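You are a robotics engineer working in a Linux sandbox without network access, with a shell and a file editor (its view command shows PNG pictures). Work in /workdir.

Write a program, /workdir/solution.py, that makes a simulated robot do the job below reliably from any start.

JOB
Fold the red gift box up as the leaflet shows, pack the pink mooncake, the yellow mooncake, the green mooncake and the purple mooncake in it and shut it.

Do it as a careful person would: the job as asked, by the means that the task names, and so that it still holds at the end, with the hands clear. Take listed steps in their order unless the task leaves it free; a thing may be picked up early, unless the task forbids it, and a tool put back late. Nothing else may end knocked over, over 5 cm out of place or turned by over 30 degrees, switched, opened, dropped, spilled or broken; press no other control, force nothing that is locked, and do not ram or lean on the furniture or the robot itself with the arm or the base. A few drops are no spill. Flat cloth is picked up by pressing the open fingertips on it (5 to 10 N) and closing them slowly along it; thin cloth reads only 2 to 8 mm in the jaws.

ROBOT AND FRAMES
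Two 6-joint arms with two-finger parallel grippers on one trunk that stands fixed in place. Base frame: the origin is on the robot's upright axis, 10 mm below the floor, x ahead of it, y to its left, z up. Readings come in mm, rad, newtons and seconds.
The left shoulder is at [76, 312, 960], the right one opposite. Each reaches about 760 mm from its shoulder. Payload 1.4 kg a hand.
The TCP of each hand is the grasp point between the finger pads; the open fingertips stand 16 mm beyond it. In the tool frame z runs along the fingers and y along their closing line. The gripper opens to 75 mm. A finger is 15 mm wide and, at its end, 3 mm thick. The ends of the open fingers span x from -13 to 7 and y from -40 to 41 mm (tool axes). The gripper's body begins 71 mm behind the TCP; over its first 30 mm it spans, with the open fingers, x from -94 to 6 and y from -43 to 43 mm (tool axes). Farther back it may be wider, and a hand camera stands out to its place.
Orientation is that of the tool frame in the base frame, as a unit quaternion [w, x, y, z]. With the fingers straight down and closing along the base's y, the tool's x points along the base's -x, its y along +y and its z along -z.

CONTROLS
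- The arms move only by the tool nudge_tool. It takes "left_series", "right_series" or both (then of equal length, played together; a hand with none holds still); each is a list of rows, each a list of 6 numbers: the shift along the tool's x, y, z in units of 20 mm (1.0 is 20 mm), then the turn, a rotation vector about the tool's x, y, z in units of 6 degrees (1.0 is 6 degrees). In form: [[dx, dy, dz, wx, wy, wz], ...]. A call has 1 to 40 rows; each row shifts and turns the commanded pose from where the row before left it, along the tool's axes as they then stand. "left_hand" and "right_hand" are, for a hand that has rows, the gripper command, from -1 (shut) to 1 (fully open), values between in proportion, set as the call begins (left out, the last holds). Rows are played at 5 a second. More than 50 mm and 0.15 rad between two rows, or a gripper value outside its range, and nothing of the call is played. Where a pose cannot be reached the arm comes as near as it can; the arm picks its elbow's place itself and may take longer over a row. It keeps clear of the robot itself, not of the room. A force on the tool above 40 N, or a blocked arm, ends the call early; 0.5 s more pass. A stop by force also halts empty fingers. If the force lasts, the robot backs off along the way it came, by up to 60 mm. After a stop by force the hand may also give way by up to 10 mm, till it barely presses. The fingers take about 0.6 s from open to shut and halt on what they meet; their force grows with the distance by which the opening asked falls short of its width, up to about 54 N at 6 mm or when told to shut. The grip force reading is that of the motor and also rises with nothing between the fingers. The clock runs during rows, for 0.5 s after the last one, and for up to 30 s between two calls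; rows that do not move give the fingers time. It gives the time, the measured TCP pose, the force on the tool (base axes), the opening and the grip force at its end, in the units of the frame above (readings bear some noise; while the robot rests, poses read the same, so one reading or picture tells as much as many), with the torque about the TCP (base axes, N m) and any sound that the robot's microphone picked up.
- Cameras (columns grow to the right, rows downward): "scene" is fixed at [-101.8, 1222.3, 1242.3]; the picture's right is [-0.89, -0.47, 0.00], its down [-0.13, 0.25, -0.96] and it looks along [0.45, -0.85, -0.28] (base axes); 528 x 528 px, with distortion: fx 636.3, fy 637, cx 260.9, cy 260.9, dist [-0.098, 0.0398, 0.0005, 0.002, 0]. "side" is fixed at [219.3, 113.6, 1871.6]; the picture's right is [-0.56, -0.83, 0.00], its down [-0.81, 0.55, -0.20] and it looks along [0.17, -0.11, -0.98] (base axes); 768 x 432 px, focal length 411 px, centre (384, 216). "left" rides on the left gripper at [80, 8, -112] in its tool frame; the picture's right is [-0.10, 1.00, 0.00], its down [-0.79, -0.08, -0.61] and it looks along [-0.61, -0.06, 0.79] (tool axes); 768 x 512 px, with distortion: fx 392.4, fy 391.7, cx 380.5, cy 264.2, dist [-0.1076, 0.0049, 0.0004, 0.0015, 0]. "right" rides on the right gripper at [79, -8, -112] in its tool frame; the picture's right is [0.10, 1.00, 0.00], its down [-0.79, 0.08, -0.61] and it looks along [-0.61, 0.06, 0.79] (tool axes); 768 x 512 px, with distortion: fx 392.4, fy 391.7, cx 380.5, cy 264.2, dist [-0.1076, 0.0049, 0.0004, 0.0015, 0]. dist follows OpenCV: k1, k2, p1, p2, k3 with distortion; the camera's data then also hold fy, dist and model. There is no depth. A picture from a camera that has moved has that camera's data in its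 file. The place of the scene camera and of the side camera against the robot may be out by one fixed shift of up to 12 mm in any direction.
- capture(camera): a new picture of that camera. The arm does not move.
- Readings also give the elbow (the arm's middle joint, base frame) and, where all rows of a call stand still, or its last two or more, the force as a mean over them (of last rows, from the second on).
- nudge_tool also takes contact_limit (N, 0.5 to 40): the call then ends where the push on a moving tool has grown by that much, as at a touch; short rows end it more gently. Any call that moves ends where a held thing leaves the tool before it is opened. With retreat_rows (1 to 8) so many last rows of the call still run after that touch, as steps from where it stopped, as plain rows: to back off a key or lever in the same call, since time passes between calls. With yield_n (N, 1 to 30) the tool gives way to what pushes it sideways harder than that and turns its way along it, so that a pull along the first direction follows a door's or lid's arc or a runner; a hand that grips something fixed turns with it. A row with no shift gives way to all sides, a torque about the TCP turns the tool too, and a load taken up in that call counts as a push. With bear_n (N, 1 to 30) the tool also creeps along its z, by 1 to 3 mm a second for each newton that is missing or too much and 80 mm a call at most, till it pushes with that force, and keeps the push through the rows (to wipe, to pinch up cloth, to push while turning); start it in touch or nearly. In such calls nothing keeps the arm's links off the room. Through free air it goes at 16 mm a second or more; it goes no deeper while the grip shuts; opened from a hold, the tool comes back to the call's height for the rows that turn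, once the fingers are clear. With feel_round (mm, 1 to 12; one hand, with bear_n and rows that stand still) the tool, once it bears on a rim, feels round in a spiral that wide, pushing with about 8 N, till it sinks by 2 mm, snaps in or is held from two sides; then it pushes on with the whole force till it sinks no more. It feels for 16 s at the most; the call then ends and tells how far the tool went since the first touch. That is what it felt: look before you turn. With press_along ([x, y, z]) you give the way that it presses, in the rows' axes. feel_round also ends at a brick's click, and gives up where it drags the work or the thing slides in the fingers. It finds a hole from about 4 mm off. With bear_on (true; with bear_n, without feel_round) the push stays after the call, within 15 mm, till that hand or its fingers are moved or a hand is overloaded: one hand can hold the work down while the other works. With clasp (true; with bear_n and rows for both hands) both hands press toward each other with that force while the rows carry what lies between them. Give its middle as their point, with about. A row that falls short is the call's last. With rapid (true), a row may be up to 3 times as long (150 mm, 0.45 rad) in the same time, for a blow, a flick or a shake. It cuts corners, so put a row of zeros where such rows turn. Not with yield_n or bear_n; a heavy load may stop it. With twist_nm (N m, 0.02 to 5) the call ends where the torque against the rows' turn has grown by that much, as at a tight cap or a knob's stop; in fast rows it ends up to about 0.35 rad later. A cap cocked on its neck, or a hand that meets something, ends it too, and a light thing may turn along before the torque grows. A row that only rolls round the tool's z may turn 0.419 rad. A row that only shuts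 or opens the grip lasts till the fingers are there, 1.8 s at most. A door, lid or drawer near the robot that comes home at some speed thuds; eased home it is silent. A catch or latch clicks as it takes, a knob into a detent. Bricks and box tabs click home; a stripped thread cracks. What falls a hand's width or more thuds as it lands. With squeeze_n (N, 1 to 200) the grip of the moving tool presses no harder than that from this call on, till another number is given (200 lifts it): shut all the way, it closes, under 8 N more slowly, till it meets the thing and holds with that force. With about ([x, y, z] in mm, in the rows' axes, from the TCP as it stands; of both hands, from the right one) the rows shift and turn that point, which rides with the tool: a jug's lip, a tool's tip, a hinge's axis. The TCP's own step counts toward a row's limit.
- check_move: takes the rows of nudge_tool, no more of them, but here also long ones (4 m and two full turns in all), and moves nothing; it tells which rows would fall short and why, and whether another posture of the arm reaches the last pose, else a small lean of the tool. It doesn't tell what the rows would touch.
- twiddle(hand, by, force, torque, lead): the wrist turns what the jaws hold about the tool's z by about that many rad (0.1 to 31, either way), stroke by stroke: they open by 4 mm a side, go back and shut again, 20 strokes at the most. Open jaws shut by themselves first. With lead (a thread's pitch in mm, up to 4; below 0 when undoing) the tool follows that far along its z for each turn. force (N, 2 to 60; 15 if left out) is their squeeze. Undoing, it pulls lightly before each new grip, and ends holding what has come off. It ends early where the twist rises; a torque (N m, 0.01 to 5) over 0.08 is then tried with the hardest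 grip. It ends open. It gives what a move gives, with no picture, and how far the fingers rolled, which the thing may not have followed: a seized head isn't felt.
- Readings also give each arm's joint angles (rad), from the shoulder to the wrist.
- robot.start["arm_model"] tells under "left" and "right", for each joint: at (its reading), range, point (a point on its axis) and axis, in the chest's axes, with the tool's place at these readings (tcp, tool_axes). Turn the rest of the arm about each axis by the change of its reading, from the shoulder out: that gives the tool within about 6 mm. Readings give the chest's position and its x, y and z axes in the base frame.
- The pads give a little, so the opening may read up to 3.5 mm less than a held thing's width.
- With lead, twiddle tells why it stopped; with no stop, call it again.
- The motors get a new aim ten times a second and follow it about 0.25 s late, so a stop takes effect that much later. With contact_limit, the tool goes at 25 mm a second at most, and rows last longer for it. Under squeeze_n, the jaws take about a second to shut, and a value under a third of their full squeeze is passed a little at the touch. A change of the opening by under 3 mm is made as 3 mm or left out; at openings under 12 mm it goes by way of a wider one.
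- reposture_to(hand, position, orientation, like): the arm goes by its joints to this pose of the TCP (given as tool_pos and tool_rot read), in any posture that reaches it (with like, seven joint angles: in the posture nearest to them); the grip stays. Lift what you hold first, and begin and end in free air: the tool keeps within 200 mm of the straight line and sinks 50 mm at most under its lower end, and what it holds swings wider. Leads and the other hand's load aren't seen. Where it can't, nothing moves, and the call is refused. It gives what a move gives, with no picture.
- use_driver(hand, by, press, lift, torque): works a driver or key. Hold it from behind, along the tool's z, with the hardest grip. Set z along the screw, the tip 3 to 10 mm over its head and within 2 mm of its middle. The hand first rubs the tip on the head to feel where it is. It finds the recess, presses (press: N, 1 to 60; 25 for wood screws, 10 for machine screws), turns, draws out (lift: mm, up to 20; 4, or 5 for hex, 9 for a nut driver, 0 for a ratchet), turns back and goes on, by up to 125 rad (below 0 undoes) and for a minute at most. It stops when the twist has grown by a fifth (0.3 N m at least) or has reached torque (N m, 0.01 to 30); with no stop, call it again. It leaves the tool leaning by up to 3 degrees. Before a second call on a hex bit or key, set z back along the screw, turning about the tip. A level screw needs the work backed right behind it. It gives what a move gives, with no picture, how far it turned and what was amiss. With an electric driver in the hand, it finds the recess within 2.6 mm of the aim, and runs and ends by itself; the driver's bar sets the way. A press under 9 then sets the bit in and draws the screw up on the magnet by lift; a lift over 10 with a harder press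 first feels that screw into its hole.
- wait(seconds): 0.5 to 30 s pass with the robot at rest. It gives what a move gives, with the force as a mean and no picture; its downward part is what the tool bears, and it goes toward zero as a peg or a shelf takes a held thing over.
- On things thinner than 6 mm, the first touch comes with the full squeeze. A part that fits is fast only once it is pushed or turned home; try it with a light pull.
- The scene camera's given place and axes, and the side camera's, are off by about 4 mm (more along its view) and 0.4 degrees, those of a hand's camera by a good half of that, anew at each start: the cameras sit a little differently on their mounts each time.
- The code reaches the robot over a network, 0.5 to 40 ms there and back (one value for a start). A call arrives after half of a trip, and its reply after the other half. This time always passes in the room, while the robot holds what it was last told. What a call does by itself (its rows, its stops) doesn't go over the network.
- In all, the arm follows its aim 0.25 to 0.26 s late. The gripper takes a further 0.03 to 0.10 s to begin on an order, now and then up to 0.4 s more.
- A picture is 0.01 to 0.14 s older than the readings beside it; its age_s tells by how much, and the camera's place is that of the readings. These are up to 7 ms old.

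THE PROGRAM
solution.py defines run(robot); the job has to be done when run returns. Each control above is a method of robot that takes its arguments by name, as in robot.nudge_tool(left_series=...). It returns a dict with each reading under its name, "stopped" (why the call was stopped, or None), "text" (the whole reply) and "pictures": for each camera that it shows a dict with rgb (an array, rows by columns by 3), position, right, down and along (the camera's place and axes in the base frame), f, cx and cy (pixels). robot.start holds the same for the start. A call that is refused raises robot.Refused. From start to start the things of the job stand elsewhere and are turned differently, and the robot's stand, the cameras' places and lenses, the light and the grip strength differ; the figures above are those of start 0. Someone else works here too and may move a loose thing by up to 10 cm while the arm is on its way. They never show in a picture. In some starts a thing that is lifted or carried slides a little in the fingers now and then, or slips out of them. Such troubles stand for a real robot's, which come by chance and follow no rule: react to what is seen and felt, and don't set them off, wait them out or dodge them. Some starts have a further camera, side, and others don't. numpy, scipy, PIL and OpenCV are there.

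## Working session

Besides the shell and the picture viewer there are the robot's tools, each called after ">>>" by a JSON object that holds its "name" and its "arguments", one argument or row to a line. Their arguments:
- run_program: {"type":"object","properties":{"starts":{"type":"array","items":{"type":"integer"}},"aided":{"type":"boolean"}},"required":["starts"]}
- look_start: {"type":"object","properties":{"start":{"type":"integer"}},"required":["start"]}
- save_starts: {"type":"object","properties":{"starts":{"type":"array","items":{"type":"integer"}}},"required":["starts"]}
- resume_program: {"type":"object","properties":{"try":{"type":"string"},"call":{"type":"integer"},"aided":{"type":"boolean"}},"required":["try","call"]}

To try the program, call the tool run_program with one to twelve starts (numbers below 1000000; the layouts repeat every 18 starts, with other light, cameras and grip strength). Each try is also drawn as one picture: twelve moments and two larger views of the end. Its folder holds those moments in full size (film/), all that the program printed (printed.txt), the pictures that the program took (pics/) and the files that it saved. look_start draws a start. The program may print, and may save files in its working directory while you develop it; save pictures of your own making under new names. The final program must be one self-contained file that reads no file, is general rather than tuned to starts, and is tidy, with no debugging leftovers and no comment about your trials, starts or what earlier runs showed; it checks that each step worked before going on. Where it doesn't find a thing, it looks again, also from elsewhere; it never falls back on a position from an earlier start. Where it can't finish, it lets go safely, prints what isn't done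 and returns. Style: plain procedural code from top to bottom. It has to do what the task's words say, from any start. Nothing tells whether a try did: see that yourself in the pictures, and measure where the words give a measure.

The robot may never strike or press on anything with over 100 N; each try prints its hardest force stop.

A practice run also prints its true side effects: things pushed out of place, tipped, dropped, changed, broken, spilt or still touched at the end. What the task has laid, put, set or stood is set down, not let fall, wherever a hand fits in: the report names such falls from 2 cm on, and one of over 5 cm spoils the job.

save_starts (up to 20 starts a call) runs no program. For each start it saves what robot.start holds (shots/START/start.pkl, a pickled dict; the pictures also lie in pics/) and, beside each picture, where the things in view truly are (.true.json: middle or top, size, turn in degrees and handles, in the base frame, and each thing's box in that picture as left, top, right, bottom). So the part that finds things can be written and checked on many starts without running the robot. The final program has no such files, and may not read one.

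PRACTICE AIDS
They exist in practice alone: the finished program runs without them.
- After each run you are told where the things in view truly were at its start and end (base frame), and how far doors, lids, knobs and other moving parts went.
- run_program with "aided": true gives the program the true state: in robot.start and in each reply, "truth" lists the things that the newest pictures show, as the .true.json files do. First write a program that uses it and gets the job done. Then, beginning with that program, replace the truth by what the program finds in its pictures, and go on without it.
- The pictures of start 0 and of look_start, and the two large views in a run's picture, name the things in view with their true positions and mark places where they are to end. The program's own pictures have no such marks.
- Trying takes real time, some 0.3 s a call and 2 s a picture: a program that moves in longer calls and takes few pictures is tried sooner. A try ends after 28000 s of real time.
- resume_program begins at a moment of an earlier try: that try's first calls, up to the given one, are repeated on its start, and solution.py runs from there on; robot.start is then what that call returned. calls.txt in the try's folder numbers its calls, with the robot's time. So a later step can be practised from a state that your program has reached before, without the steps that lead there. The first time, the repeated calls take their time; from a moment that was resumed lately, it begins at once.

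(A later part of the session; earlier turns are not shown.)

View /workdir/v/a.png

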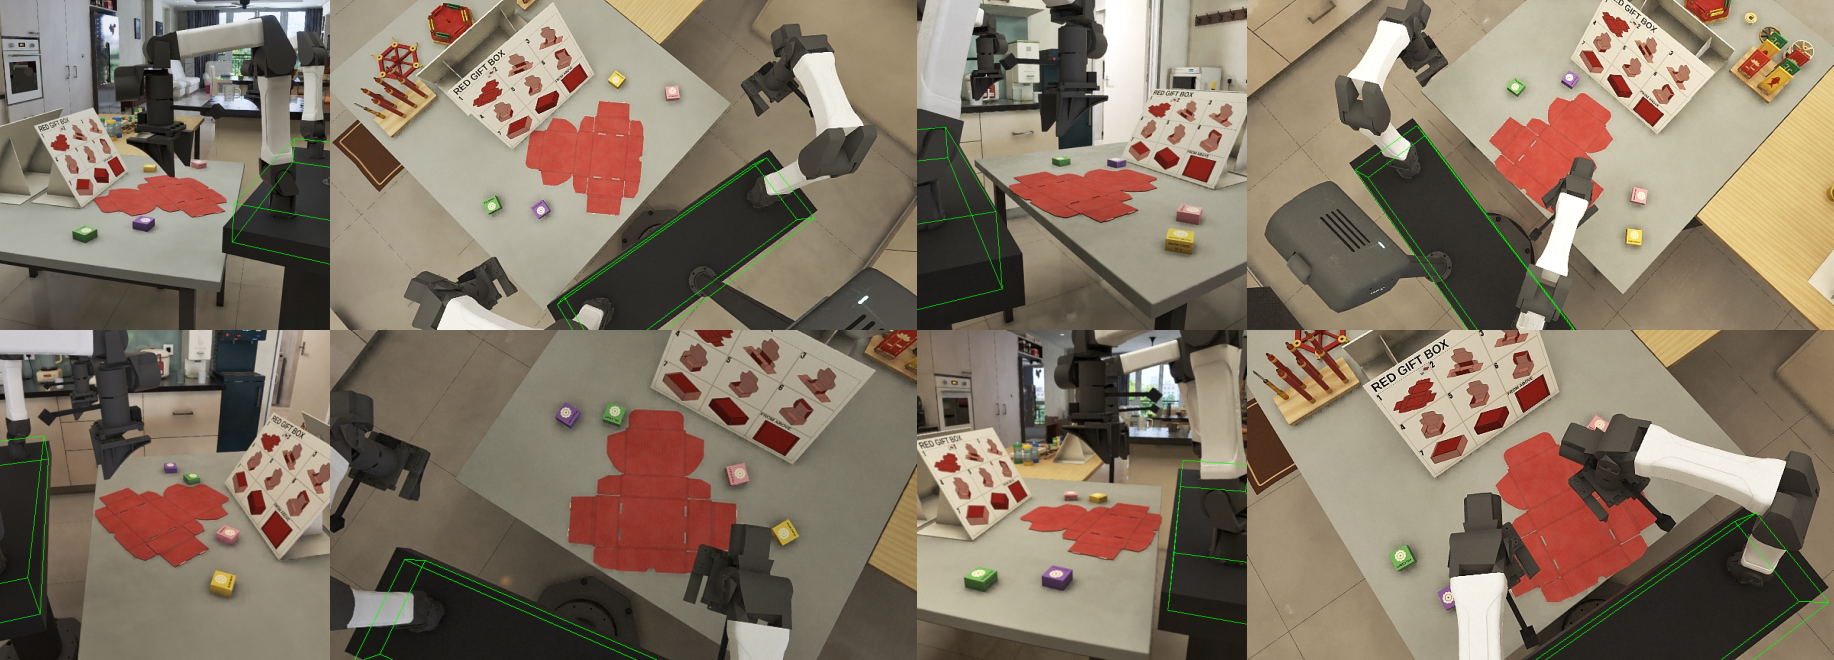

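```bash
cd /workdir && ls && cat src/a_core.py
```

```text
ba.py
dry.py
exp
fitflat.py
fits013.pkl
kfit.py
kin.py
ld.py
lib0.py
lib1.py
m.py
mk.py
o
pics
runs
shots
sim.py
solution.py
src
start0
sur.py
t.py
t2.py
tips.py
util.py
v
"""Fold the red gift box as its leaflet shows, pack the four mooncakes and shut it.

Lengths are in mm. The box frame has its origin on the table under the middle of the box's
floor, with u to the box's right and v toward its lid.
"""
import cv2
import numpy as np
from scipy.ndimage import map_coordinates
from scipy.optimize import least_squares
from scipy.spatial.transform import Rotation

HANDS = ("left", "right")
SIDE = {"left": -1, "right": 1}
OTHER = {"left": "right", "right": "left"}


class Unfinished(Exception):
    """A step that cannot be completed."""


# ---------------------------------------------------------------- rotations

DOWN = np.diag([-1.0, 1.0, -1.0])


def rot(vector):
    return cv2.Rodrigues(np.asarray(vector, float))[0]


def unrot(matrix):
    return Rotation.from_matrix(matrix).as_rotvec()


def turn(axis, degrees):
    return rot(np.eye(3)["xyz".index(axis)] * np.radians(degrees))


def cos(degrees):
    return np.cos(np.radians(degrees))


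def sin(degrees):
    return np.sin(np.radians(degrees))


def wrap(degrees, period=360):
    return (degrees + period / 2) % period - period / 2


# ---------------------------------------------------------------- the blank

CARD = 2.5


def cut_blank():
    """Each panel's parent, a point on its crease, the way it extends from there, and its outline."""
    def both(half):
        return half + [(-u, v) for u, v in half[::-1]]

    panels = {
        "floor": (None, None, None, both([(88.5, -64), (88.5, 64)])),
        "front wall": ("floor", (0, -64), (0, -1), both([(4, -113), (12.5, -122.7), (86, -122.7), (86, -64)])),
        "back wall": ("floor", (0, 64), (0, 1), both([(86, 64), (86, 122.7)])),
        "lid": ("back wall", (0, 122.7), (0, 1), both([(78, 122.7), (78, 246.3)])),
        "tuck flap": ("lid", (0, 246.3), (0, 1), both([(73, 246.3), (73, 280), (70, 290), (62, 297.5), (52, 300.3)])),
    }
    ear = [(85.2, 68.2), (141.5, 68.2), (145.7, 72.5), (145.7, 104.6), (120.7, 118.4), (85.2, 120.7)]
    wing = [(77.5, 125), (87, 127.3), (97, 134), (107, 144.6), (117, 159.7), (126.6, 178.4), (126.6, 224.3),
            (77.5, 241.5)]
    for side, s in SIDE.items():
        for name, parent, outline in (
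                ("outer wall", "floor", [(88.5, -66.3), (146.5, -66.3), (146.5, 66.3), (88.5, 66.3)]),
                ("wall top", side + " outer wall", [(146.5, -61.8), (153, -61.8), (153, 61.8), (146.5, 61.8)]),
                ("inner wall", side + " wall top", [(153, -61.6), (210.3, -58.7), (210.3, 58.7), (153, 61.6)]),
                ("front ear", "front wall", [(u, -v) for u, v in ear]),
                ("back ear", "back wall", ear),
                ("lid wing", "lid", wing)):
            panels[f"{side} {name}"] = (parent, (s * outline[0][0], 0), (s, 0), [(s * u, v) for u, v in outline])
    return panels


PANELS = cut_blank()
CREASES = list(PANELS)[1:]

# ---------------------------------------------------------------- what the pictures tell
# One vector holds the box's place (x, y, table height, heading in degrees), its creases' angles
# (degrees), each arm's errors (joint zeros, then its mount's shift and tilt, then its camera's
# tilt, in mrad and mm), each fixed camera's errors, and the leeway granted to the newest picture.

BOX = np.arange(4)
FOLD = {name: 4 + i for i, name in enumerate(CREASES)}
ERRORS = {"left": np.arange(20, 35), "right": np.arange(35, 50), "scene": np.arange(50, 56), "side": np.arange(56, 62)}
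LEEWAY = np.arange(62, 68)
ARM_DOUBT = [30, 30, 30, 60, 50, 60, 8, 5, 5, 10, 15, 5, 4, 4, 4]
CAMERA_DOUBT = [8, 8, 8, 7, 7, 7]
ARM_USUAL = [0, 0, 0, 0, 0, 0, 7, 0, 0, 0, -18, 0, 0, 0, 0]
belief = np.r_[np.zeros(20), ARM_USUAL * 2, np.zeros(18)]
covariance = np.diag(np.r_[30, 30, 20, 5, [0.01] * 16, ARM_DOUBT * 2, CAMERA_DOUBT * 2, [1] * 6] ** 2.0)


def doubt(indices, amount):
    """Allow for these figures having changed by about this much."""
    covariance[indices, indices] += np.square(amount)


def angle(crease):
    return belief[FOLD[crease]]


def panel_frames(state):
    """For each panel, the rotation and shift that take its flat outline into the base frame."""
    frames = {"floor": (turn("z", state[3]), state[:3] + [0, 0, CARD / 2])}
    for name in CREASES:
        parent, crease, way, _ = PANELS[name]
        rotation, shift = frames[parent]
        fold = rot(np.array([way[1], -way[0], 0]) * np.radians(state[FOLD[name]]))
        crease = np.array([*crease, 0])
        frames[name] = (rotation @ fold, shift + rotation @ (crease - fold @ crease))
    return frames


# ---------------------------------------------------------------- the arms
# A pose is the place of the point between the fingers' ends, and the tool's axes.

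TIP = 16
JOINT_LOW = np.array([-2.583, -1.535, 0.035, -1.535, 0.035, -2.059])
JOINT_HIGH = np.array([3.019, 2.059, 3.054, 1.535, 3.106, 2.059])
STIFFNESS = np.array([80, 80, 80, 20, 10, 10]) * 1000.0  # N mm per rad
FRICTION = np.array([6, 19, 14, 15, 15, 17]) / 1000      # rad that a joint trails its aim
SAG = np.array([0, -2, -2, 0, 0, 0]) / 1000              # rad
PLAY = np.array([4, 3, 0, 3.5, 4.5, 4]) / 1000           # rad that a link trails its motor
FLEX = np.array([0, 1.8, 0.5, 21, 16, 0]) / 1000         # rad per N m of the arm's own weight
arms = {hand: {} for hand in HANDS}


def forward(hand, joints):
    """The nominal pose at these joint angles, and the torque of the arm's weight on each joint."""
    s = -SIDE[hand]
    points = np.array([[60, 0, 919], [80, 0, 960], [80, 0, 1224], [325, 0, 1284], [364.5, 0, 1210], [325, 0, 1175],
                       [281, 0, 1027.7]]) + [0, 300 * s, 0]
    axes = np.array([[0, 0, -s], [0, 1, 0], [0, 1, 0], [0, 1, 0], [s, 0, 0], [0, 0, s]], float)
    tool = DOWN
    for i, change in enumerate(joints - np.array([0, 0, 1, 1, 1, 0]) * np.pi / 2):
        step = rot(axes[i] * change)
        points[i + 1:] = points[i] + (points[i + 1:] - points[i]) @ step.T
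        axes[i + 1:] = axes[i + 1:] @ step.T
        tool = step @ tool
    centres = np.array([points[0], points[1:3].mean(0), points[2:4].mean(0), points[3], points[4],
                        points[6] + tool @ [-30, 0, -120]])
    borne = np.triu(np.ones((6, 6))) * [0, 11.8, 9.8, 4.4, 3.9, 7.8]
    moment = (borne @ centres - borne.sum(1)[:, None] * points[:6]) / 1000
    return points[6], tool, moment[:, 0] * axes[:, 1] - moment[:, 1] * axes[:, 0]


def inverse(hand, place, tool):
    """The nominal joint angles for a pose, and how far they are from a limit (below 0: out of reach)."""
    s = -SIDE[hand]
    wrist = place + tool @ [-44, 0, -182.3] - [60, 300 * s, 960]
    bearing = np.arctan2(wrist[1], wrist[0])
    local = rot([0, 0, -bearing]) @ tool @ DOWN
    pitch = np.arctan2(local[0, 2], local[2, 2])
    roll = -np.arcsin(np.clip(local[1, 2], -1, 1))
    spin = np.arctan2(local[1, 0], local[1, 1])
    out, up = np.hypot(wrist[0], wrist[1]) - 20 + 74 * np.sin(pitch), wrist[2] + 74 * np.cos(pitch)
    span, upper, fore = np.hypot(out, up), 264, np.hypot(245, 60)
    bend = np.arccos(np.clip((span ** 2 - upper ** 2 - fore ** 2) / (2 * upper * fore), -1, 1))
    shoulder = np.arctan2(out, up) - np.arctan2(fore * np.sin(bend), upper + fore * np.cos(bend))
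    elbow = bend + np.arctan2(60, 245)
    joints = np.array([-s * bearing, shoulder, elbow, np.pi + pitch - shoulder - elbow, np.pi / 2 + s * roll, s * spin])
    return joints, min((joints - JOINT_LOW).min(), (JOINT_HIGH - joints).min(), (512 - span) / 100)


def true_pose(hand, joints, drift, state):
    """Where the hand really is when its joints read so, having last moved the way of drift."""
    error = state[ERRORS[hand]]
    place, tool, _ = forward(hand, joints + error[:6] / 1000 + FLEX * forward(hand, joints)[2] - PLAY * drift)
    mount, tilt = np.array([60, -300 * SIDE[hand], 920]), rot(error[9:12] / 1000)
    return mount + error[6:9] + tilt @ (place - mount), tilt @ tool


def joints_for(hand, place, tool):
    """The joint readings that really bring the hand to a pose, and how far they are from a limit."""
    error = belief[ERRORS[hand]]
    mount, tilt = np.array([60, -300 * SIDE[hand], 920]), rot(error[9:12] / 1000)
    joints, margin = inverse(hand, mount + tilt.T @ (place - mount - error[6:9]), tilt.T @ tool)
    stretched = margin < min((joints - JOINT_LOW).min(), (JOINT_HIGH - joints).min())
    joints = joints - error[:6] / 1000
    joints -= FLEX * forward(hand, joints)[2]
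    return joints, min((joints - JOINT_LOW).min(), (JOINT_HIGH - joints).min(), margin if stretched else np.inf)


def take_readings(reply):
    for hand, arm in arms.items():
        tool = Rotation.from_quat(np.roll(reply[hand + "_tool_rot"], -1)).as_matrix()
        arm["read"] = (np.array(reply[hand + "_tool_pos"]) + TIP * tool[:, 2], tool)
        arm["joints"] = inverse(hand, *arm["read"])[0]
        arm["force"] = np.array(reply[hand + "_contact_force"])
        arm["gap"] = reply[hand + "_finger_gap"]


def where(hand):
    return true_pose(hand, arms[hand]["joints"], arms[hand]["drift"], belief)


def aim_of(hand):
    return true_pose(hand, arms[hand]["aim"], 0, belief)


def start_afresh(hand):
    """Take the pose that the hand has got to as the one it was told."""
    arm = arms[hand]
    arm.update(told=arm["read"], aim=arm["joints"], drift=np.zeros(6), push=np.zeros(3))


def command_for(hand, place, tool, push, lead):
    """The pose to tell a soft arm so that it gets to this one and pushes with this force."""
    arm = arms[hand]
    joints = np.clip(joints_for(hand, place, tool)[0], JOINT_LOW, JOINT_HIGH)
    arm["drift"] = np.clip(arm["drift"] + lead * (joints - arm["aim"]) / FRICTION, -1, 1)
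    arm["aim"], arm["push"] = joints, push
    told = joints + SAG + (FRICTION + PLAY) * arm["drift"]
    if push.any():
        here = forward(hand, joints)[0]
        told += [(forward(hand, joints + step)[0] - here) @ push for step in np.eye(6) * 1e-4] / STIFFNESS * 1e4
    return forward(hand, np.clip(told, JOINT_LOW + 0.01, JOINT_HIGH - 0.01))[:2]


def blend(first, second, share):
    return first[0] + (second[0] - first[0]) * share, first[1] @ rot(unrot(first[1].T @ second[1]) * share)


def steps_between(first, second, length, swing):
    return int(max(np.linalg.norm(second[0] - first[0]) / length,
                   np.linalg.norm(unrot(first[1].T @ second[1])) / swing)) + 1


def move(robot, ways, speed=150, push=None, rest=0.0, gap=None, lead=8, **options):
    """Move hands through their lists of poses, in step. push (N) builds up on the way and then stays."""
    poses = {hand: [aim_of(hand)] for hand in ways}
    for goals in zip(*ways.values()):
        legs = {hand: (poses[hand][-1], goal) for hand, goal in zip(ways, goals)}
        count = max(steps_between(*leg, speed / 5, 0.12) for leg in legs.values())
        for hand, leg in legs.items():
            poses[hand] += [blend(*leg, (i + 1) / count) for i in range(count)]
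    for hand in ways:
        if min(joints_for(hand, *pose)[1] for pose in poses[hand][1:]) < -0.25:
            raise Unfinished(f"the {hand} hand cannot reach far enough")
    count = len(poses[hand]) - 1
    pushes = {hand: np.linspace(arms[hand]["push"], arms[hand]["push"] if push is None else push, count + 1)
              for hand in ways}
    rows = {hand: [] for hand in ways}
    for i in range(1, count + 1):
        legs = {hand: (arms[hand]["told"], command_for(hand, *poses[hand][i], pushes[hand][i], lead)) for hand in ways}
        parts = max(steps_between(*leg, 46, 0.145) for leg in legs.values())
        for hand, leg in legs.items():
            for part in range(parts):
                (old, old_tool), (new, new_tool) = arms[hand]["told"], blend(*leg, (part + 1) / parts)
                shift = old_tool.T @ (new - TIP * new_tool[:, 2] - old + TIP * old_tool[:, 2])
                rows[hand].append(np.r_[shift / 20, np.degrees(unrot(old_tool.T @ new_tool)) / 6].tolist())
                arms[hand]["told"] = (new, new_tool)
    for hand in ways:
        rows[hand] += [[0.0] * 6] * round(rest * 5)
        if gap is not None:
            options[hand + "_hand"] = gap / 37.5 - 1
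    for first in range(0, len(rows[hand]), 40):
        reply = robot.nudge_tool(**{hand + "_series": rows[hand][first:first + 40] for hand in ways}, **options)
        take_readings(reply)
        if reply["stopped"]:
            for hand in ways:
                start_afresh(hand)
            raise Unfinished(reply["stopped"])


def box_pose(hand, u, v, z, spin=0, lean=0, rake=0, jaw=0):
    """A pose in the box frame, mirrored for the left hand so that u counts toward the hand's own side.

    From pointing down with the jaws closing along u, the hand spins (its camera outward), rakes (its
    fingers toward the lid) and leans (its fingers inward). The point placed lies jaw mm along the
    closing line, toward the outer finger.
    """
    s, heading = SIDE[hand], turn("z", belief[3])
    tool = heading @ turn("z", 90) @ turn("x", s * lean) @ turn("y", -rake) @ turn("z", s * spin) @ DOWN
    return belief[:3] + heading @ [s * u, v, z] + s * jaw * tool[:, 1], tool


def in_box(hand):
    """Where the fingers' end is, in the same mirrored box frame."""
    return turn("z", -belief[3]) @ (where(hand)[0] - belief[:3]) * [SIDE[hand], 1, 1]


def go(robot, hands, *points, **options):
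    """Move one hand, or both alike, through points given as for box_pose."""
    hands = [hands] if hands in HANDS else hands
    move(robot, {hand: [box_pose(hand, *point) for point in points] for hand in hands}, **options)
```

```bash
cd /workdir && cat src/b_see.py && cat src/c_steps.py && cat src/z_dev.py && cat mk.py && cat exp/f2.py
```

```text
# ---------------------------------------------------------------- seeing

def corners(xs, ys, zs):
    return np.array([(x, y, z) for x in xs for y in ys for z in zs], float)


FINGER_SECTIONS = [corners((x, 6), (0, y), (z,)) for x, y, z in ((-5, 3, 0), (-32, 8, -28), (-45, 12, -38), (-95, 24, -66))]
HAND_BODY = [corners((-95, 6), (-62, 62), (-66, -105)), corners((-80, -8), (-36, 36), (-100, -270)),
             corners((68, 104), (-18, 18), (-124, -158)), corners((-10, 80), (-8, 8), (-135, -160))]


def hand_solids(hand):
    """Convex pieces that cover a hand and its forearm as they now stand."""
    place, tool = where(hand)
    fingers = [(np.vstack(pair) + [0, arms[hand]["gap"] / 2, 0]) * [1, s, 1]
               for s in (-1, 1) for pair in zip(FINGER_SECTIONS, FINGER_SECTIONS[1:])]
    solids = [place + piece @ tool.T for piece in fingers + HAND_BODY]
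    swing, shoulder = np.degrees(arms[hand]["joints"][:2])
    mount = np.array([60, -300 * SIDE[hand], 960])
    elbow = mount + turn("z", SIDE[hand] * swing) @ [20 + 264 * sin(shoulder), 0, 264 * cos(shoulder)]
    cube = corners(*[(-45, 45)] * 3)
    return solids + [np.vstack([elbow + cube, end + cube]) for end in (mount, place + tool @ [-44, 0, -182] + [0, 0, 70])]


def camera_pose(shot, state):
    """The camera's real place and axes for a picture."""
    error, leeway = state[ERRORS[shot["camera"]]], state[LEEWAY]
    axes = np.array([shot["right"], shot["down"], shot["along"]]).T
    if shot["camera"] not in HANDS:
        return shot["position"] + error[:3] + leeway[:3], rot(error[3:] / 1000) @ axes
    read_place, read_tool = shot["read"]
    place, tool = true_pose(shot["camera"], shot["joints"], shot["drift"], state)
    tool = tool @ rot(leeway[3:] * 0.004)
    return (place + leeway[:3] * shot["leeway"] + tool @ (read_tool.T @ (shot["position"] - read_place) + shot["mount"]),
            tool @ rot(error[12:] / 1000) @ read_tool.T @ axes)


def project(shot, pose, points):
    """Pixels of base-frame points; those far outside the view stay outside it."""
    local = (points - pose[0]) @ pose[1]
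    depth = np.maximum(local[..., 2], 5)
    x, y = local[..., 0] / depth, local[..., 1] / depth
    if shot.get("dist") is not None:
        k1, k2, p1, p2, k3 = shot["dist"]
        near = np.sqrt(np.minimum(1, 2.2 / (x * x + y * y + 1e-9)))
        a, b = x * near, y * near
        r = a * a + b * b
        gain = 1 + k1 * r + k2 * r ** 2 + k3 * r ** 3
        x, y = x * gain + 2 * p1 * a * b + p2 * (r + 2 * a * a), y * gain + p1 * (r + 2 * b * b) + 2 * p2 * a * b
    return np.stack([shot["f"] * x + shot["cx"], shot.get("fy", shot["f"]) * y + shot["cy"]], -1)


def pick(image, pixels, outside=0):
    return map_coordinates(image, [pixels[..., 1], pixels[..., 0]], output=float, order=1, cval=outside)


def redness(rgb):
    smooth = cv2.GaussianBlur(rgb.astype(np.float32), (0, 0), 0.7)
    return (smooth[..., 0] - smooth[..., 1:].max(-1)) / (smooth[..., 0] + 25)


def develop(camera, picture):
    """Add to a picture where it is red, how far each pixel is from a red edge, and what the arms hide."""
    shot = dict(picture, camera=camera, position=np.array(picture["position"], float))
    if camera in HANDS:
        arm = arms[camera]
        shot.update(read=arm["read"], joints=arm["joints"], drift=arm["drift"], mount=arm.get("mount", np.zeros(3)),
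                    leeway=4 if arm["push"].any() else 1)
    pose = camera_pose(shot, belief)
    hidden = np.zeros(shot["rgb"].shape[:2], np.uint8)
    for hand in HANDS:
        for solid in hand_solids(hand)[:7 if hand == camera else None]:
            if ((solid - pose[0]) @ pose[1][:, 2]).max() > 20:
                cv2.fillConvexPoly(hidden, cv2.convexHull(np.int32(project(shot, pose, solid))), 1)
    shot["hidden"] = cv2.dilate(hidden, np.ones((21, 21) if camera in HANDS else (9, 9), np.uint8))
    shot["red"] = red = np.uint8(redness(shot["rgb"]) > 0.3)
    outside, inside = (cv2.distanceTransform(mask, cv2.DIST_L2, 5) for mask in (1 - red, red))
    shot["edge"] = cv2.GaussianBlur(np.clip(outside - inside + red - 0.5, -200, 200).astype(np.float32), (0, 0), 1)
    return shot


def photograph(robot, camera):
    return develop(camera, robot.capture(camera=camera)["pictures"][camera])


def rim_points(outline):
    """Points along a panel's edges, on both its faces."""
    outline = np.array(outline, float)
    points = np.vstack([np.linspace(a, b, int(np.linalg.norm(b - a) / 6) + 2)[1:-1]
                        for a, b in zip(outline, np.roll(outline, 1, 0))])
    return np.array([(u, v, z) for u, v in points for z in (-0.6, CARD / 2)])


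RIMS = {name: rim_points(panel[3]) for name, panel in PANELS.items()}


def silhouette(shot, state, scale=1.0):
    """The pixels that the card would cover."""
    pose, frames = camera_pose(shot, state), panel_frames(state)
    mask = np.zeros([int(size * scale) for size in shot["red"].shape], np.uint8)
    for name, (rotation, shift) in frames.items():
        faces = np.array([[(u, v, z) for u, v in PANELS[name][3]] for z in (-0.6, CARD / 2)])
        faces = np.int32(((project(shot, pose, faces @ rotation.T + shift) + 0.5) * scale - 0.5) * 8)
        for face in faces if name == "front wall" else [cv2.convexHull(faces.reshape(-1, 2))]:
            cv2.fillPoly(mask, [face], 1, shift=3)
    return mask


def rim_pixels(shot, state):
    frames = panel_frames(state)
    points = np.vstack([RIMS[name] @ rotation.T + shift for name, (rotation, shift) in frames.items()])
    return project(shot, camera_pose(shot, state), points)


def outline_in_view(shot, state):
    """Which rim points lie on the silhouette's edge, clear of slits and of the arms."""
    mask = cv2.morphologyEx(silhouette(shot, state), cv2.MORPH_CLOSE, np.ones((7, 7), np.uint8))
    pixels = rim_pixels(shot, state)
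    return (pick(cv2.blur(mask.astype(np.float32), (3, 3)), pixels, 1) < 0.85) & (pick(shot["hidden"], pixels, 1) == 0)


def agreement(shot, state):
    """The share of the expected outline that lies on a red edge, and how many points were in view."""
    misses = pick(shot["edge"], rim_pixels(shot, state)[outline_in_view(shot, state)])
    return (np.abs(misses) < 2.5).sum() / max(len(misses), 1), len(misses)


def fit(shots, free, guess=None, reaches=(24, 16, 10, 6, 4, 3, 2, 2)):
    """Adjust the free figures till the card's outline lies on the red edges; give them and their covariance."""
    free = np.r_[free, LEEWAY].astype(int)
    state = (belief if guess is None else guess).copy()
    prior = np.linalg.inv(covariance[np.ix_(free, free)])
    for reach in reaches:
        normal, pull = prior.copy(), prior @ (belief - state)[free]
        for shot in shots:
            seen = outline_in_view(shot, state)
            pixels = rim_pixels(shot, state)[seen]
            misses = pick(shot["edge"], pixels)
            slope = np.stack([(pick(shot["edge"], pixels + d, np.nan) - pick(shot["edge"], pixels - d, np.nan)) / 2
                              for d in np.eye(2)], -1)
            slope = np.nan_to_num(slope)
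            weight = 0.15 / (1 + (misses / reach) ** 2) ** 2
            weight *= pick(shot["hidden"], pixels - slope * misses[:, None], 1) == 0
            rates = np.stack([((rim_pixels(shot, state + 0.01 * step)[seen] - pixels) * slope).sum(1) * 100
                              for step in np.eye(len(state))[free]], 1)
            normal += rates.T @ (rates * weight[:, None])
            pull -= rates.T @ (misses * weight)
        state[free] += np.linalg.solve(normal, pull)
    return state, np.linalg.inv(normal)[:-6, :-6]


def accept(free, state, spread):
    belief[free] = state[free]
    covariance[free, :] = covariance[:, free] = 0
    covariance[np.ix_(free, free)] = spread


def find_fingertips(hand, picture):
    """How far a hand's camera sits from its stated place, from where it shows the open fingers' ends."""
    place, tool = arms[hand]["read"]
    pose = (np.array(picture["position"]), np.array([picture["right"], picture["down"], picture["along"]]).T)
    ends = np.array([place + tool @ [8.5, s * (arms[hand]["gap"] / 2 + 1), -2.5] for s in (-1, 1)])
    found = []
    for s, pixel in zip((-1, 1), project(picture, pose, ends)):
        zoom = np.array([[3, 0, 3 * (40 - pixel[0])], [0, 3, 3 * (28 - pixel[1])]])
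        patch = np.log(cv2.warpAffine(picture["rgb"].max(-1).astype(np.float32), zoom, (240, 222)) + 25)
        finger = np.zeros((90, 120), np.float32)
        shape = np.array([(-1.5, 0), (2, 0), (16, 22), (22, 40), (-5, 40), (-6, 22), (-5, 9)]) * [s, 1] + [20, 6]
        cv2.fillPoly(finger, [np.int32(shape * 3)], 1)
        finger = cv2.GaussianBlur(finger, (0, 0), 7.5) - cv2.GaussianBlur(finger, (0, 0), 2.1)
        best = cv2.minMaxLoc(cv2.matchTemplate(patch, finger - finger.mean(), cv2.TM_CCORR))[3]
        found.append(pixel + np.array(best) / 3 - [20, 22])
    result = least_squares(lambda shift: (project(picture, pose, ends - tool @ shift) - found).ravel(), np.zeros(3))
    return result.x if np.abs(result.fun).max() < 1.5 else None


# ---------------------------------------------------------------- getting ready

def park(robot, hands, **options):
    move(robot, {hand: [(np.array([230, -430 * SIDE[hand], 960]), DOWN)] for hand in hands}, speed=220, **options)


def calibrate(robot, hand):
    free = np.r_[BOX, 20:62]
    for view in ((150, -20, 170, 0, 10, 10), (60, 0, 150, 50, 10, 10), (60, 80, 110, 10, 15, 25), (130, 40, 70, -30, 45, 0),
                 (170, 0, 60, 0, 5, 10), (40, -50, 80, 90, 25, 0), (50, 0, 70, 80, 10, 20), (60, 0, 60, 0, 20, 15)):
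        if joints_for(hand, *box_pose(hand, *view))[1] > 0.03:
            go(robot, hand, view, speed=220, rest=0.2, gap=0)
            shot = photograph(robot, hand)
            state, spread = fit([shot], free)
            if agreement(shot, state)[0] > 0.8:
                accept(free, state, spread)
    go(robot, hand, (120, 0, 150, 0, 20, 15), speed=220)
    park(robot, [hand])


def hold(robot, hand, u, v, *attitude, force=12):
    go(robot, hand, (u + 30, v, 90, *attitude), (u, v, 15, *attitude), gap=0, speed=200)
    go(robot, hand, (u, v, 1, *attitude), speed=40)
    go(robot, hand, (u, v, 1, *attitude), (u, v, 1, *attitude), push=(0, 0, -force))


def let_go(robot, hand, up=90):
    place, tool = aim_of(hand)
    move(robot, {hand: [(place + [0, 0, 4], tool)] * 2}, push=(0, 0, 0))
    move(robot, {hand: [(place - tool[:, 2] * up, tool)]})


def front_wall(robot, hand):
    def at(v, z, rake=15, jaw=-37.5):
        return 40, v, z, 90, 10, rake, jaw
    def arc(a, r=42, jaw=-37.5):
        return at(-64 - r * cos(a), 1 + r * sin(a), 15, jaw)
    go(robot, hand, at(-133, 90), at(-133, 15), gap=75, speed=200)
    go(robot, hand, at(-130, -2), speed=40)
    go(robot, hand, at(-100, -1), speed=50)
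    go(robot, hand, at(-97, 14), at(-93, 28), speed=50)
    go(robot, hand, at(-122, 22), at(-133, 12), at(-133, -1), speed=50)
    go(robot, hand, at(-100, -1), speed=50)
    go(robot, hand, at(-100, 15), speed=50)
    go(robot, hand, arc(45), speed=50)
    go(robot, hand, arc(70), arc(95), speed=80)
    go(robot, hand, arc(95, jaw=0), gap=0, speed=70)
    go(robot, hand, *[arc(a, 44, 0) for a in (115, 135, 155, 172)], speed=80, rest=1)
    go(robot, hand, *[arc(a, 44, 0) for a in (150, 120, 90, 65)], at(-85, 90, 15, 0), speed=100)

# ======== development harness
import pickle as _pk, sys as _sys
np.set_printoptions(precision=1, suppress=True, linewidth=200)
D = dict(n=0, log=[], tr={}, shown={}, sur=False, quiet=False)
def say(*a):
    if D['sur']:
        if not D['quiet']: print(*a)
    else:
        with open('out.txt', 'a') as f: print(*a, file=f)
def _short(n): return ''.join(w[0] for w in n.replace('red gift box ', '').split()).upper()
def fmt(v, d=0): return '(' + ' '.join(('%.' + str(d) + 'f') % (round(x, d) + 0.) for x in v) + ')'
def _state(full=False):
    o = []
    for n, t in D['tr'].items():
        if 'now' in t: s = '%d' % round(t['now'])
        elif 'yaw' in t and 'centre' in t: s = '%.0f,%.0f,%.0f/%.0f' % (*t['centre'], t['yaw']) + ('t%d' % t['tilt'] if t.get('tilt', 0) >= 1 else '')
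        else: continue
        if (full and s != '0') or D['shown'].get(n, '0') != s: o.append(_short(n) + '=' + s)
        D['shown'][n] = s
    return ' '.join(sorted(o))
def _saved(): return _pk.dumps((belief, covariance, arms, D['n'], D['tr'], globals().get('notes')))
class _Spy:
    def __init__(o, r):
        o.r = r; o.start = r.start; o.Refused = r.Refused; o.keep(r.start, 0)
    def keep(o, r, n=1):
        D['n'] += n; D['last'] = r
        for t in r.get('truth') or []: D['tr'][t['name']] = t
        if not D['sur']: D['log'].append(dict(r, n=D['n'], saved=_saved()))
        s = [l for l in (r.get('text') or '').split('\n') if 'sound' in l or 'heard' in l or 'click' in l or 'thud' in l]
        if s and n: say('   SOUND', s)
        return r
    def __getattr__(o, k): return lambda **a: o.keep(getattr(o.r, k)(**a))
_move = move
def move(robot, ways, **k):
    f = _sys._getframe(1)
    while f.f_code.co_name in ('go',): f = f.f_back
    try: _move(robot, ways, **k)
    finally:
        o = []
        for h in ways:
            B = turn('z', -belief[3]) * np.array([[SIDE[h]], [1], [1]]); a = B @ (aim_of(h)[0] - belief[:3]); m = min(joints_for(h, *w)[1] for w in ways[h])
            o += [h[0] + fmt(a) + 'e' + fmt(in_box(h) - a) + 'F' + fmt(B @ arms[h]['force']) + ('g%.0f' % arms[h]['gap'] if 1 < arms[h]['gap'] < 74 else '') + ('LIM%.2f' % m if m < .02 else '')]
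        say(D['n'], f.f_code.co_name[:7], *o, _state(), D['last'].get('hits', ''))
        if D['sur']: robot.r.shot('%d' % D['n'])
def true_angle(n): return D['tr'].get('red gift box ' + n, {}).get('now')
def from_truth(folds=True):
    t = D['tr']['red gift box']; belief[:4] = *t['centre'][:2], t['centre'][2] - 1.25, t['yaw']
    for n in CREASES if folds else (): belief[FOLD[n]] = true_angle(n) or 0
def snap(robot, *cams):
    if not D['sur']:
        for c in cams: robot.capture(camera=c)
def begin(robot):
    from_truth()
    if D['sur']: return park(robot, HANDS)
    for h in HANDS: arms[h]['mount'] = find_fingertips(h, robot.start['pictures'][h])
    park(robot, HANDS)
    for c in ('side', 'scene'): accept(np.r_[BOX, 20:62], *fit([photograph(robot, c)], np.r_[BOX, 20:62]))
    for h in HANDS: calibrate(robot, h)
    say('belief', belief[:4])
_run = globals().get('run')
def run(robot):
    take_readings(robot.start) if 'left_tool_pos' in robot.start else None
    if globals().get('SAVED'):
        b, c, a, D['n'], D['tr'], nt = _pk.loads(SAVED); belief[:] = b; covariance[:] = c; arms.update(a)
        if nt: notes.update(nt)
        if 'left_tool_pos' in robot.start: take_readings(robot.start)
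    else:
        for h in HANDS: start_afresh(h)
    robot = _Spy(robot)
    try: main(robot)
    except Unfinished as e: say('UNFINISHED', e)
    finally:
        say('END t=%.0f' % D['last'].get('t', 0), _state(True))
        if not D['sur']:
            for e in D['log']:
                e['pictures'] = {c: dict(p, rgb=cv2.imencode('.jpg', p['rgb'], [1, 96])[1]) for c, p in (e.get('pictures') or {}).items()}
            _pk.dump(D['log'], open('log.pkl', 'wb'))
import sys,pickle,glob
# mk.py exp [run call]
def source(exp): return ''.join(open(f).read() for f in sorted(glob.glob('/workdir/src/*.py')))+open(f'/workdir/exp/{exp}.py').read()
if __name__=='__main__':
    s=source(sys.argv[1])
    if len(sys.argv)>2:
        L=pickle.load(open(glob.glob(f'runs/{sys.argv[2]}*')[0]+'/log.pkl','rb'))
        s+='\nSAVED=%r\n'%[e for e in L if e['n']==int(sys.argv[3])][-1]['saved']
    open('solution.py','w').write(s)
def raw(robot,h,dq):
    a=arms[h];old,ot=a['told'];new,nt=forward(h,inverse(h,old,ot)[0]+dq)[:2]
    take_readings(robot.nudge_tool(**{h+'_series':[np.r_[ot.T@(new-16*nt[:,2]-old+16*ot[:,2])/20,np.degrees(unrot(ot.T@nt))/6].tolist()]+[[0]*6]*2}));a['told']=(new,nt)
    say('raw',fmt((inverse(h,new,nt)[0]-a['joints'])*1000),fmt(a['joints']*1000),fmt(a['force'],1),D['last'][h+'_wrist_torque'])
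def main(robot):
    h='right'
    go(robot,h,(180,-120,100),(180,-120,20),gap=0)
    for d in (-.02,-.02,-.02,.02,.02,.02): raw(robot,h,np.eye(6)[3]*d)
    go(robot,h,(180,-120,0),speed=40)
    go(robot,h,(180,-120,0),(180,-120,0),push=(0,0,-22))
    for d in (0,.05,.05,.05,-.1,-.1,-.05,-.05,.14): raw(robot,h,np.eye(6)[3]*d)
    let_go(robot,h)
    hold(robot,'left',55,0,0,30,10)
    def at(u,z,v=195,lean=15): return u,v,z,0,lean,30,37.5
    go(robot,h,at(140,100),at(136,15),gap=75,rest=.2)
    go(robot,h,at(134,0),speed=40)
    go(robot,h,at(110,0),speed=50,lead=0)
    for z in (4,8,12,16,20,25,30,40,50): go(robot,h,at(110,z),speed=15,lead=0)
    snap(robot,'right')
    go(robot,h,at(140,30),at(140,10),speed=50)
```

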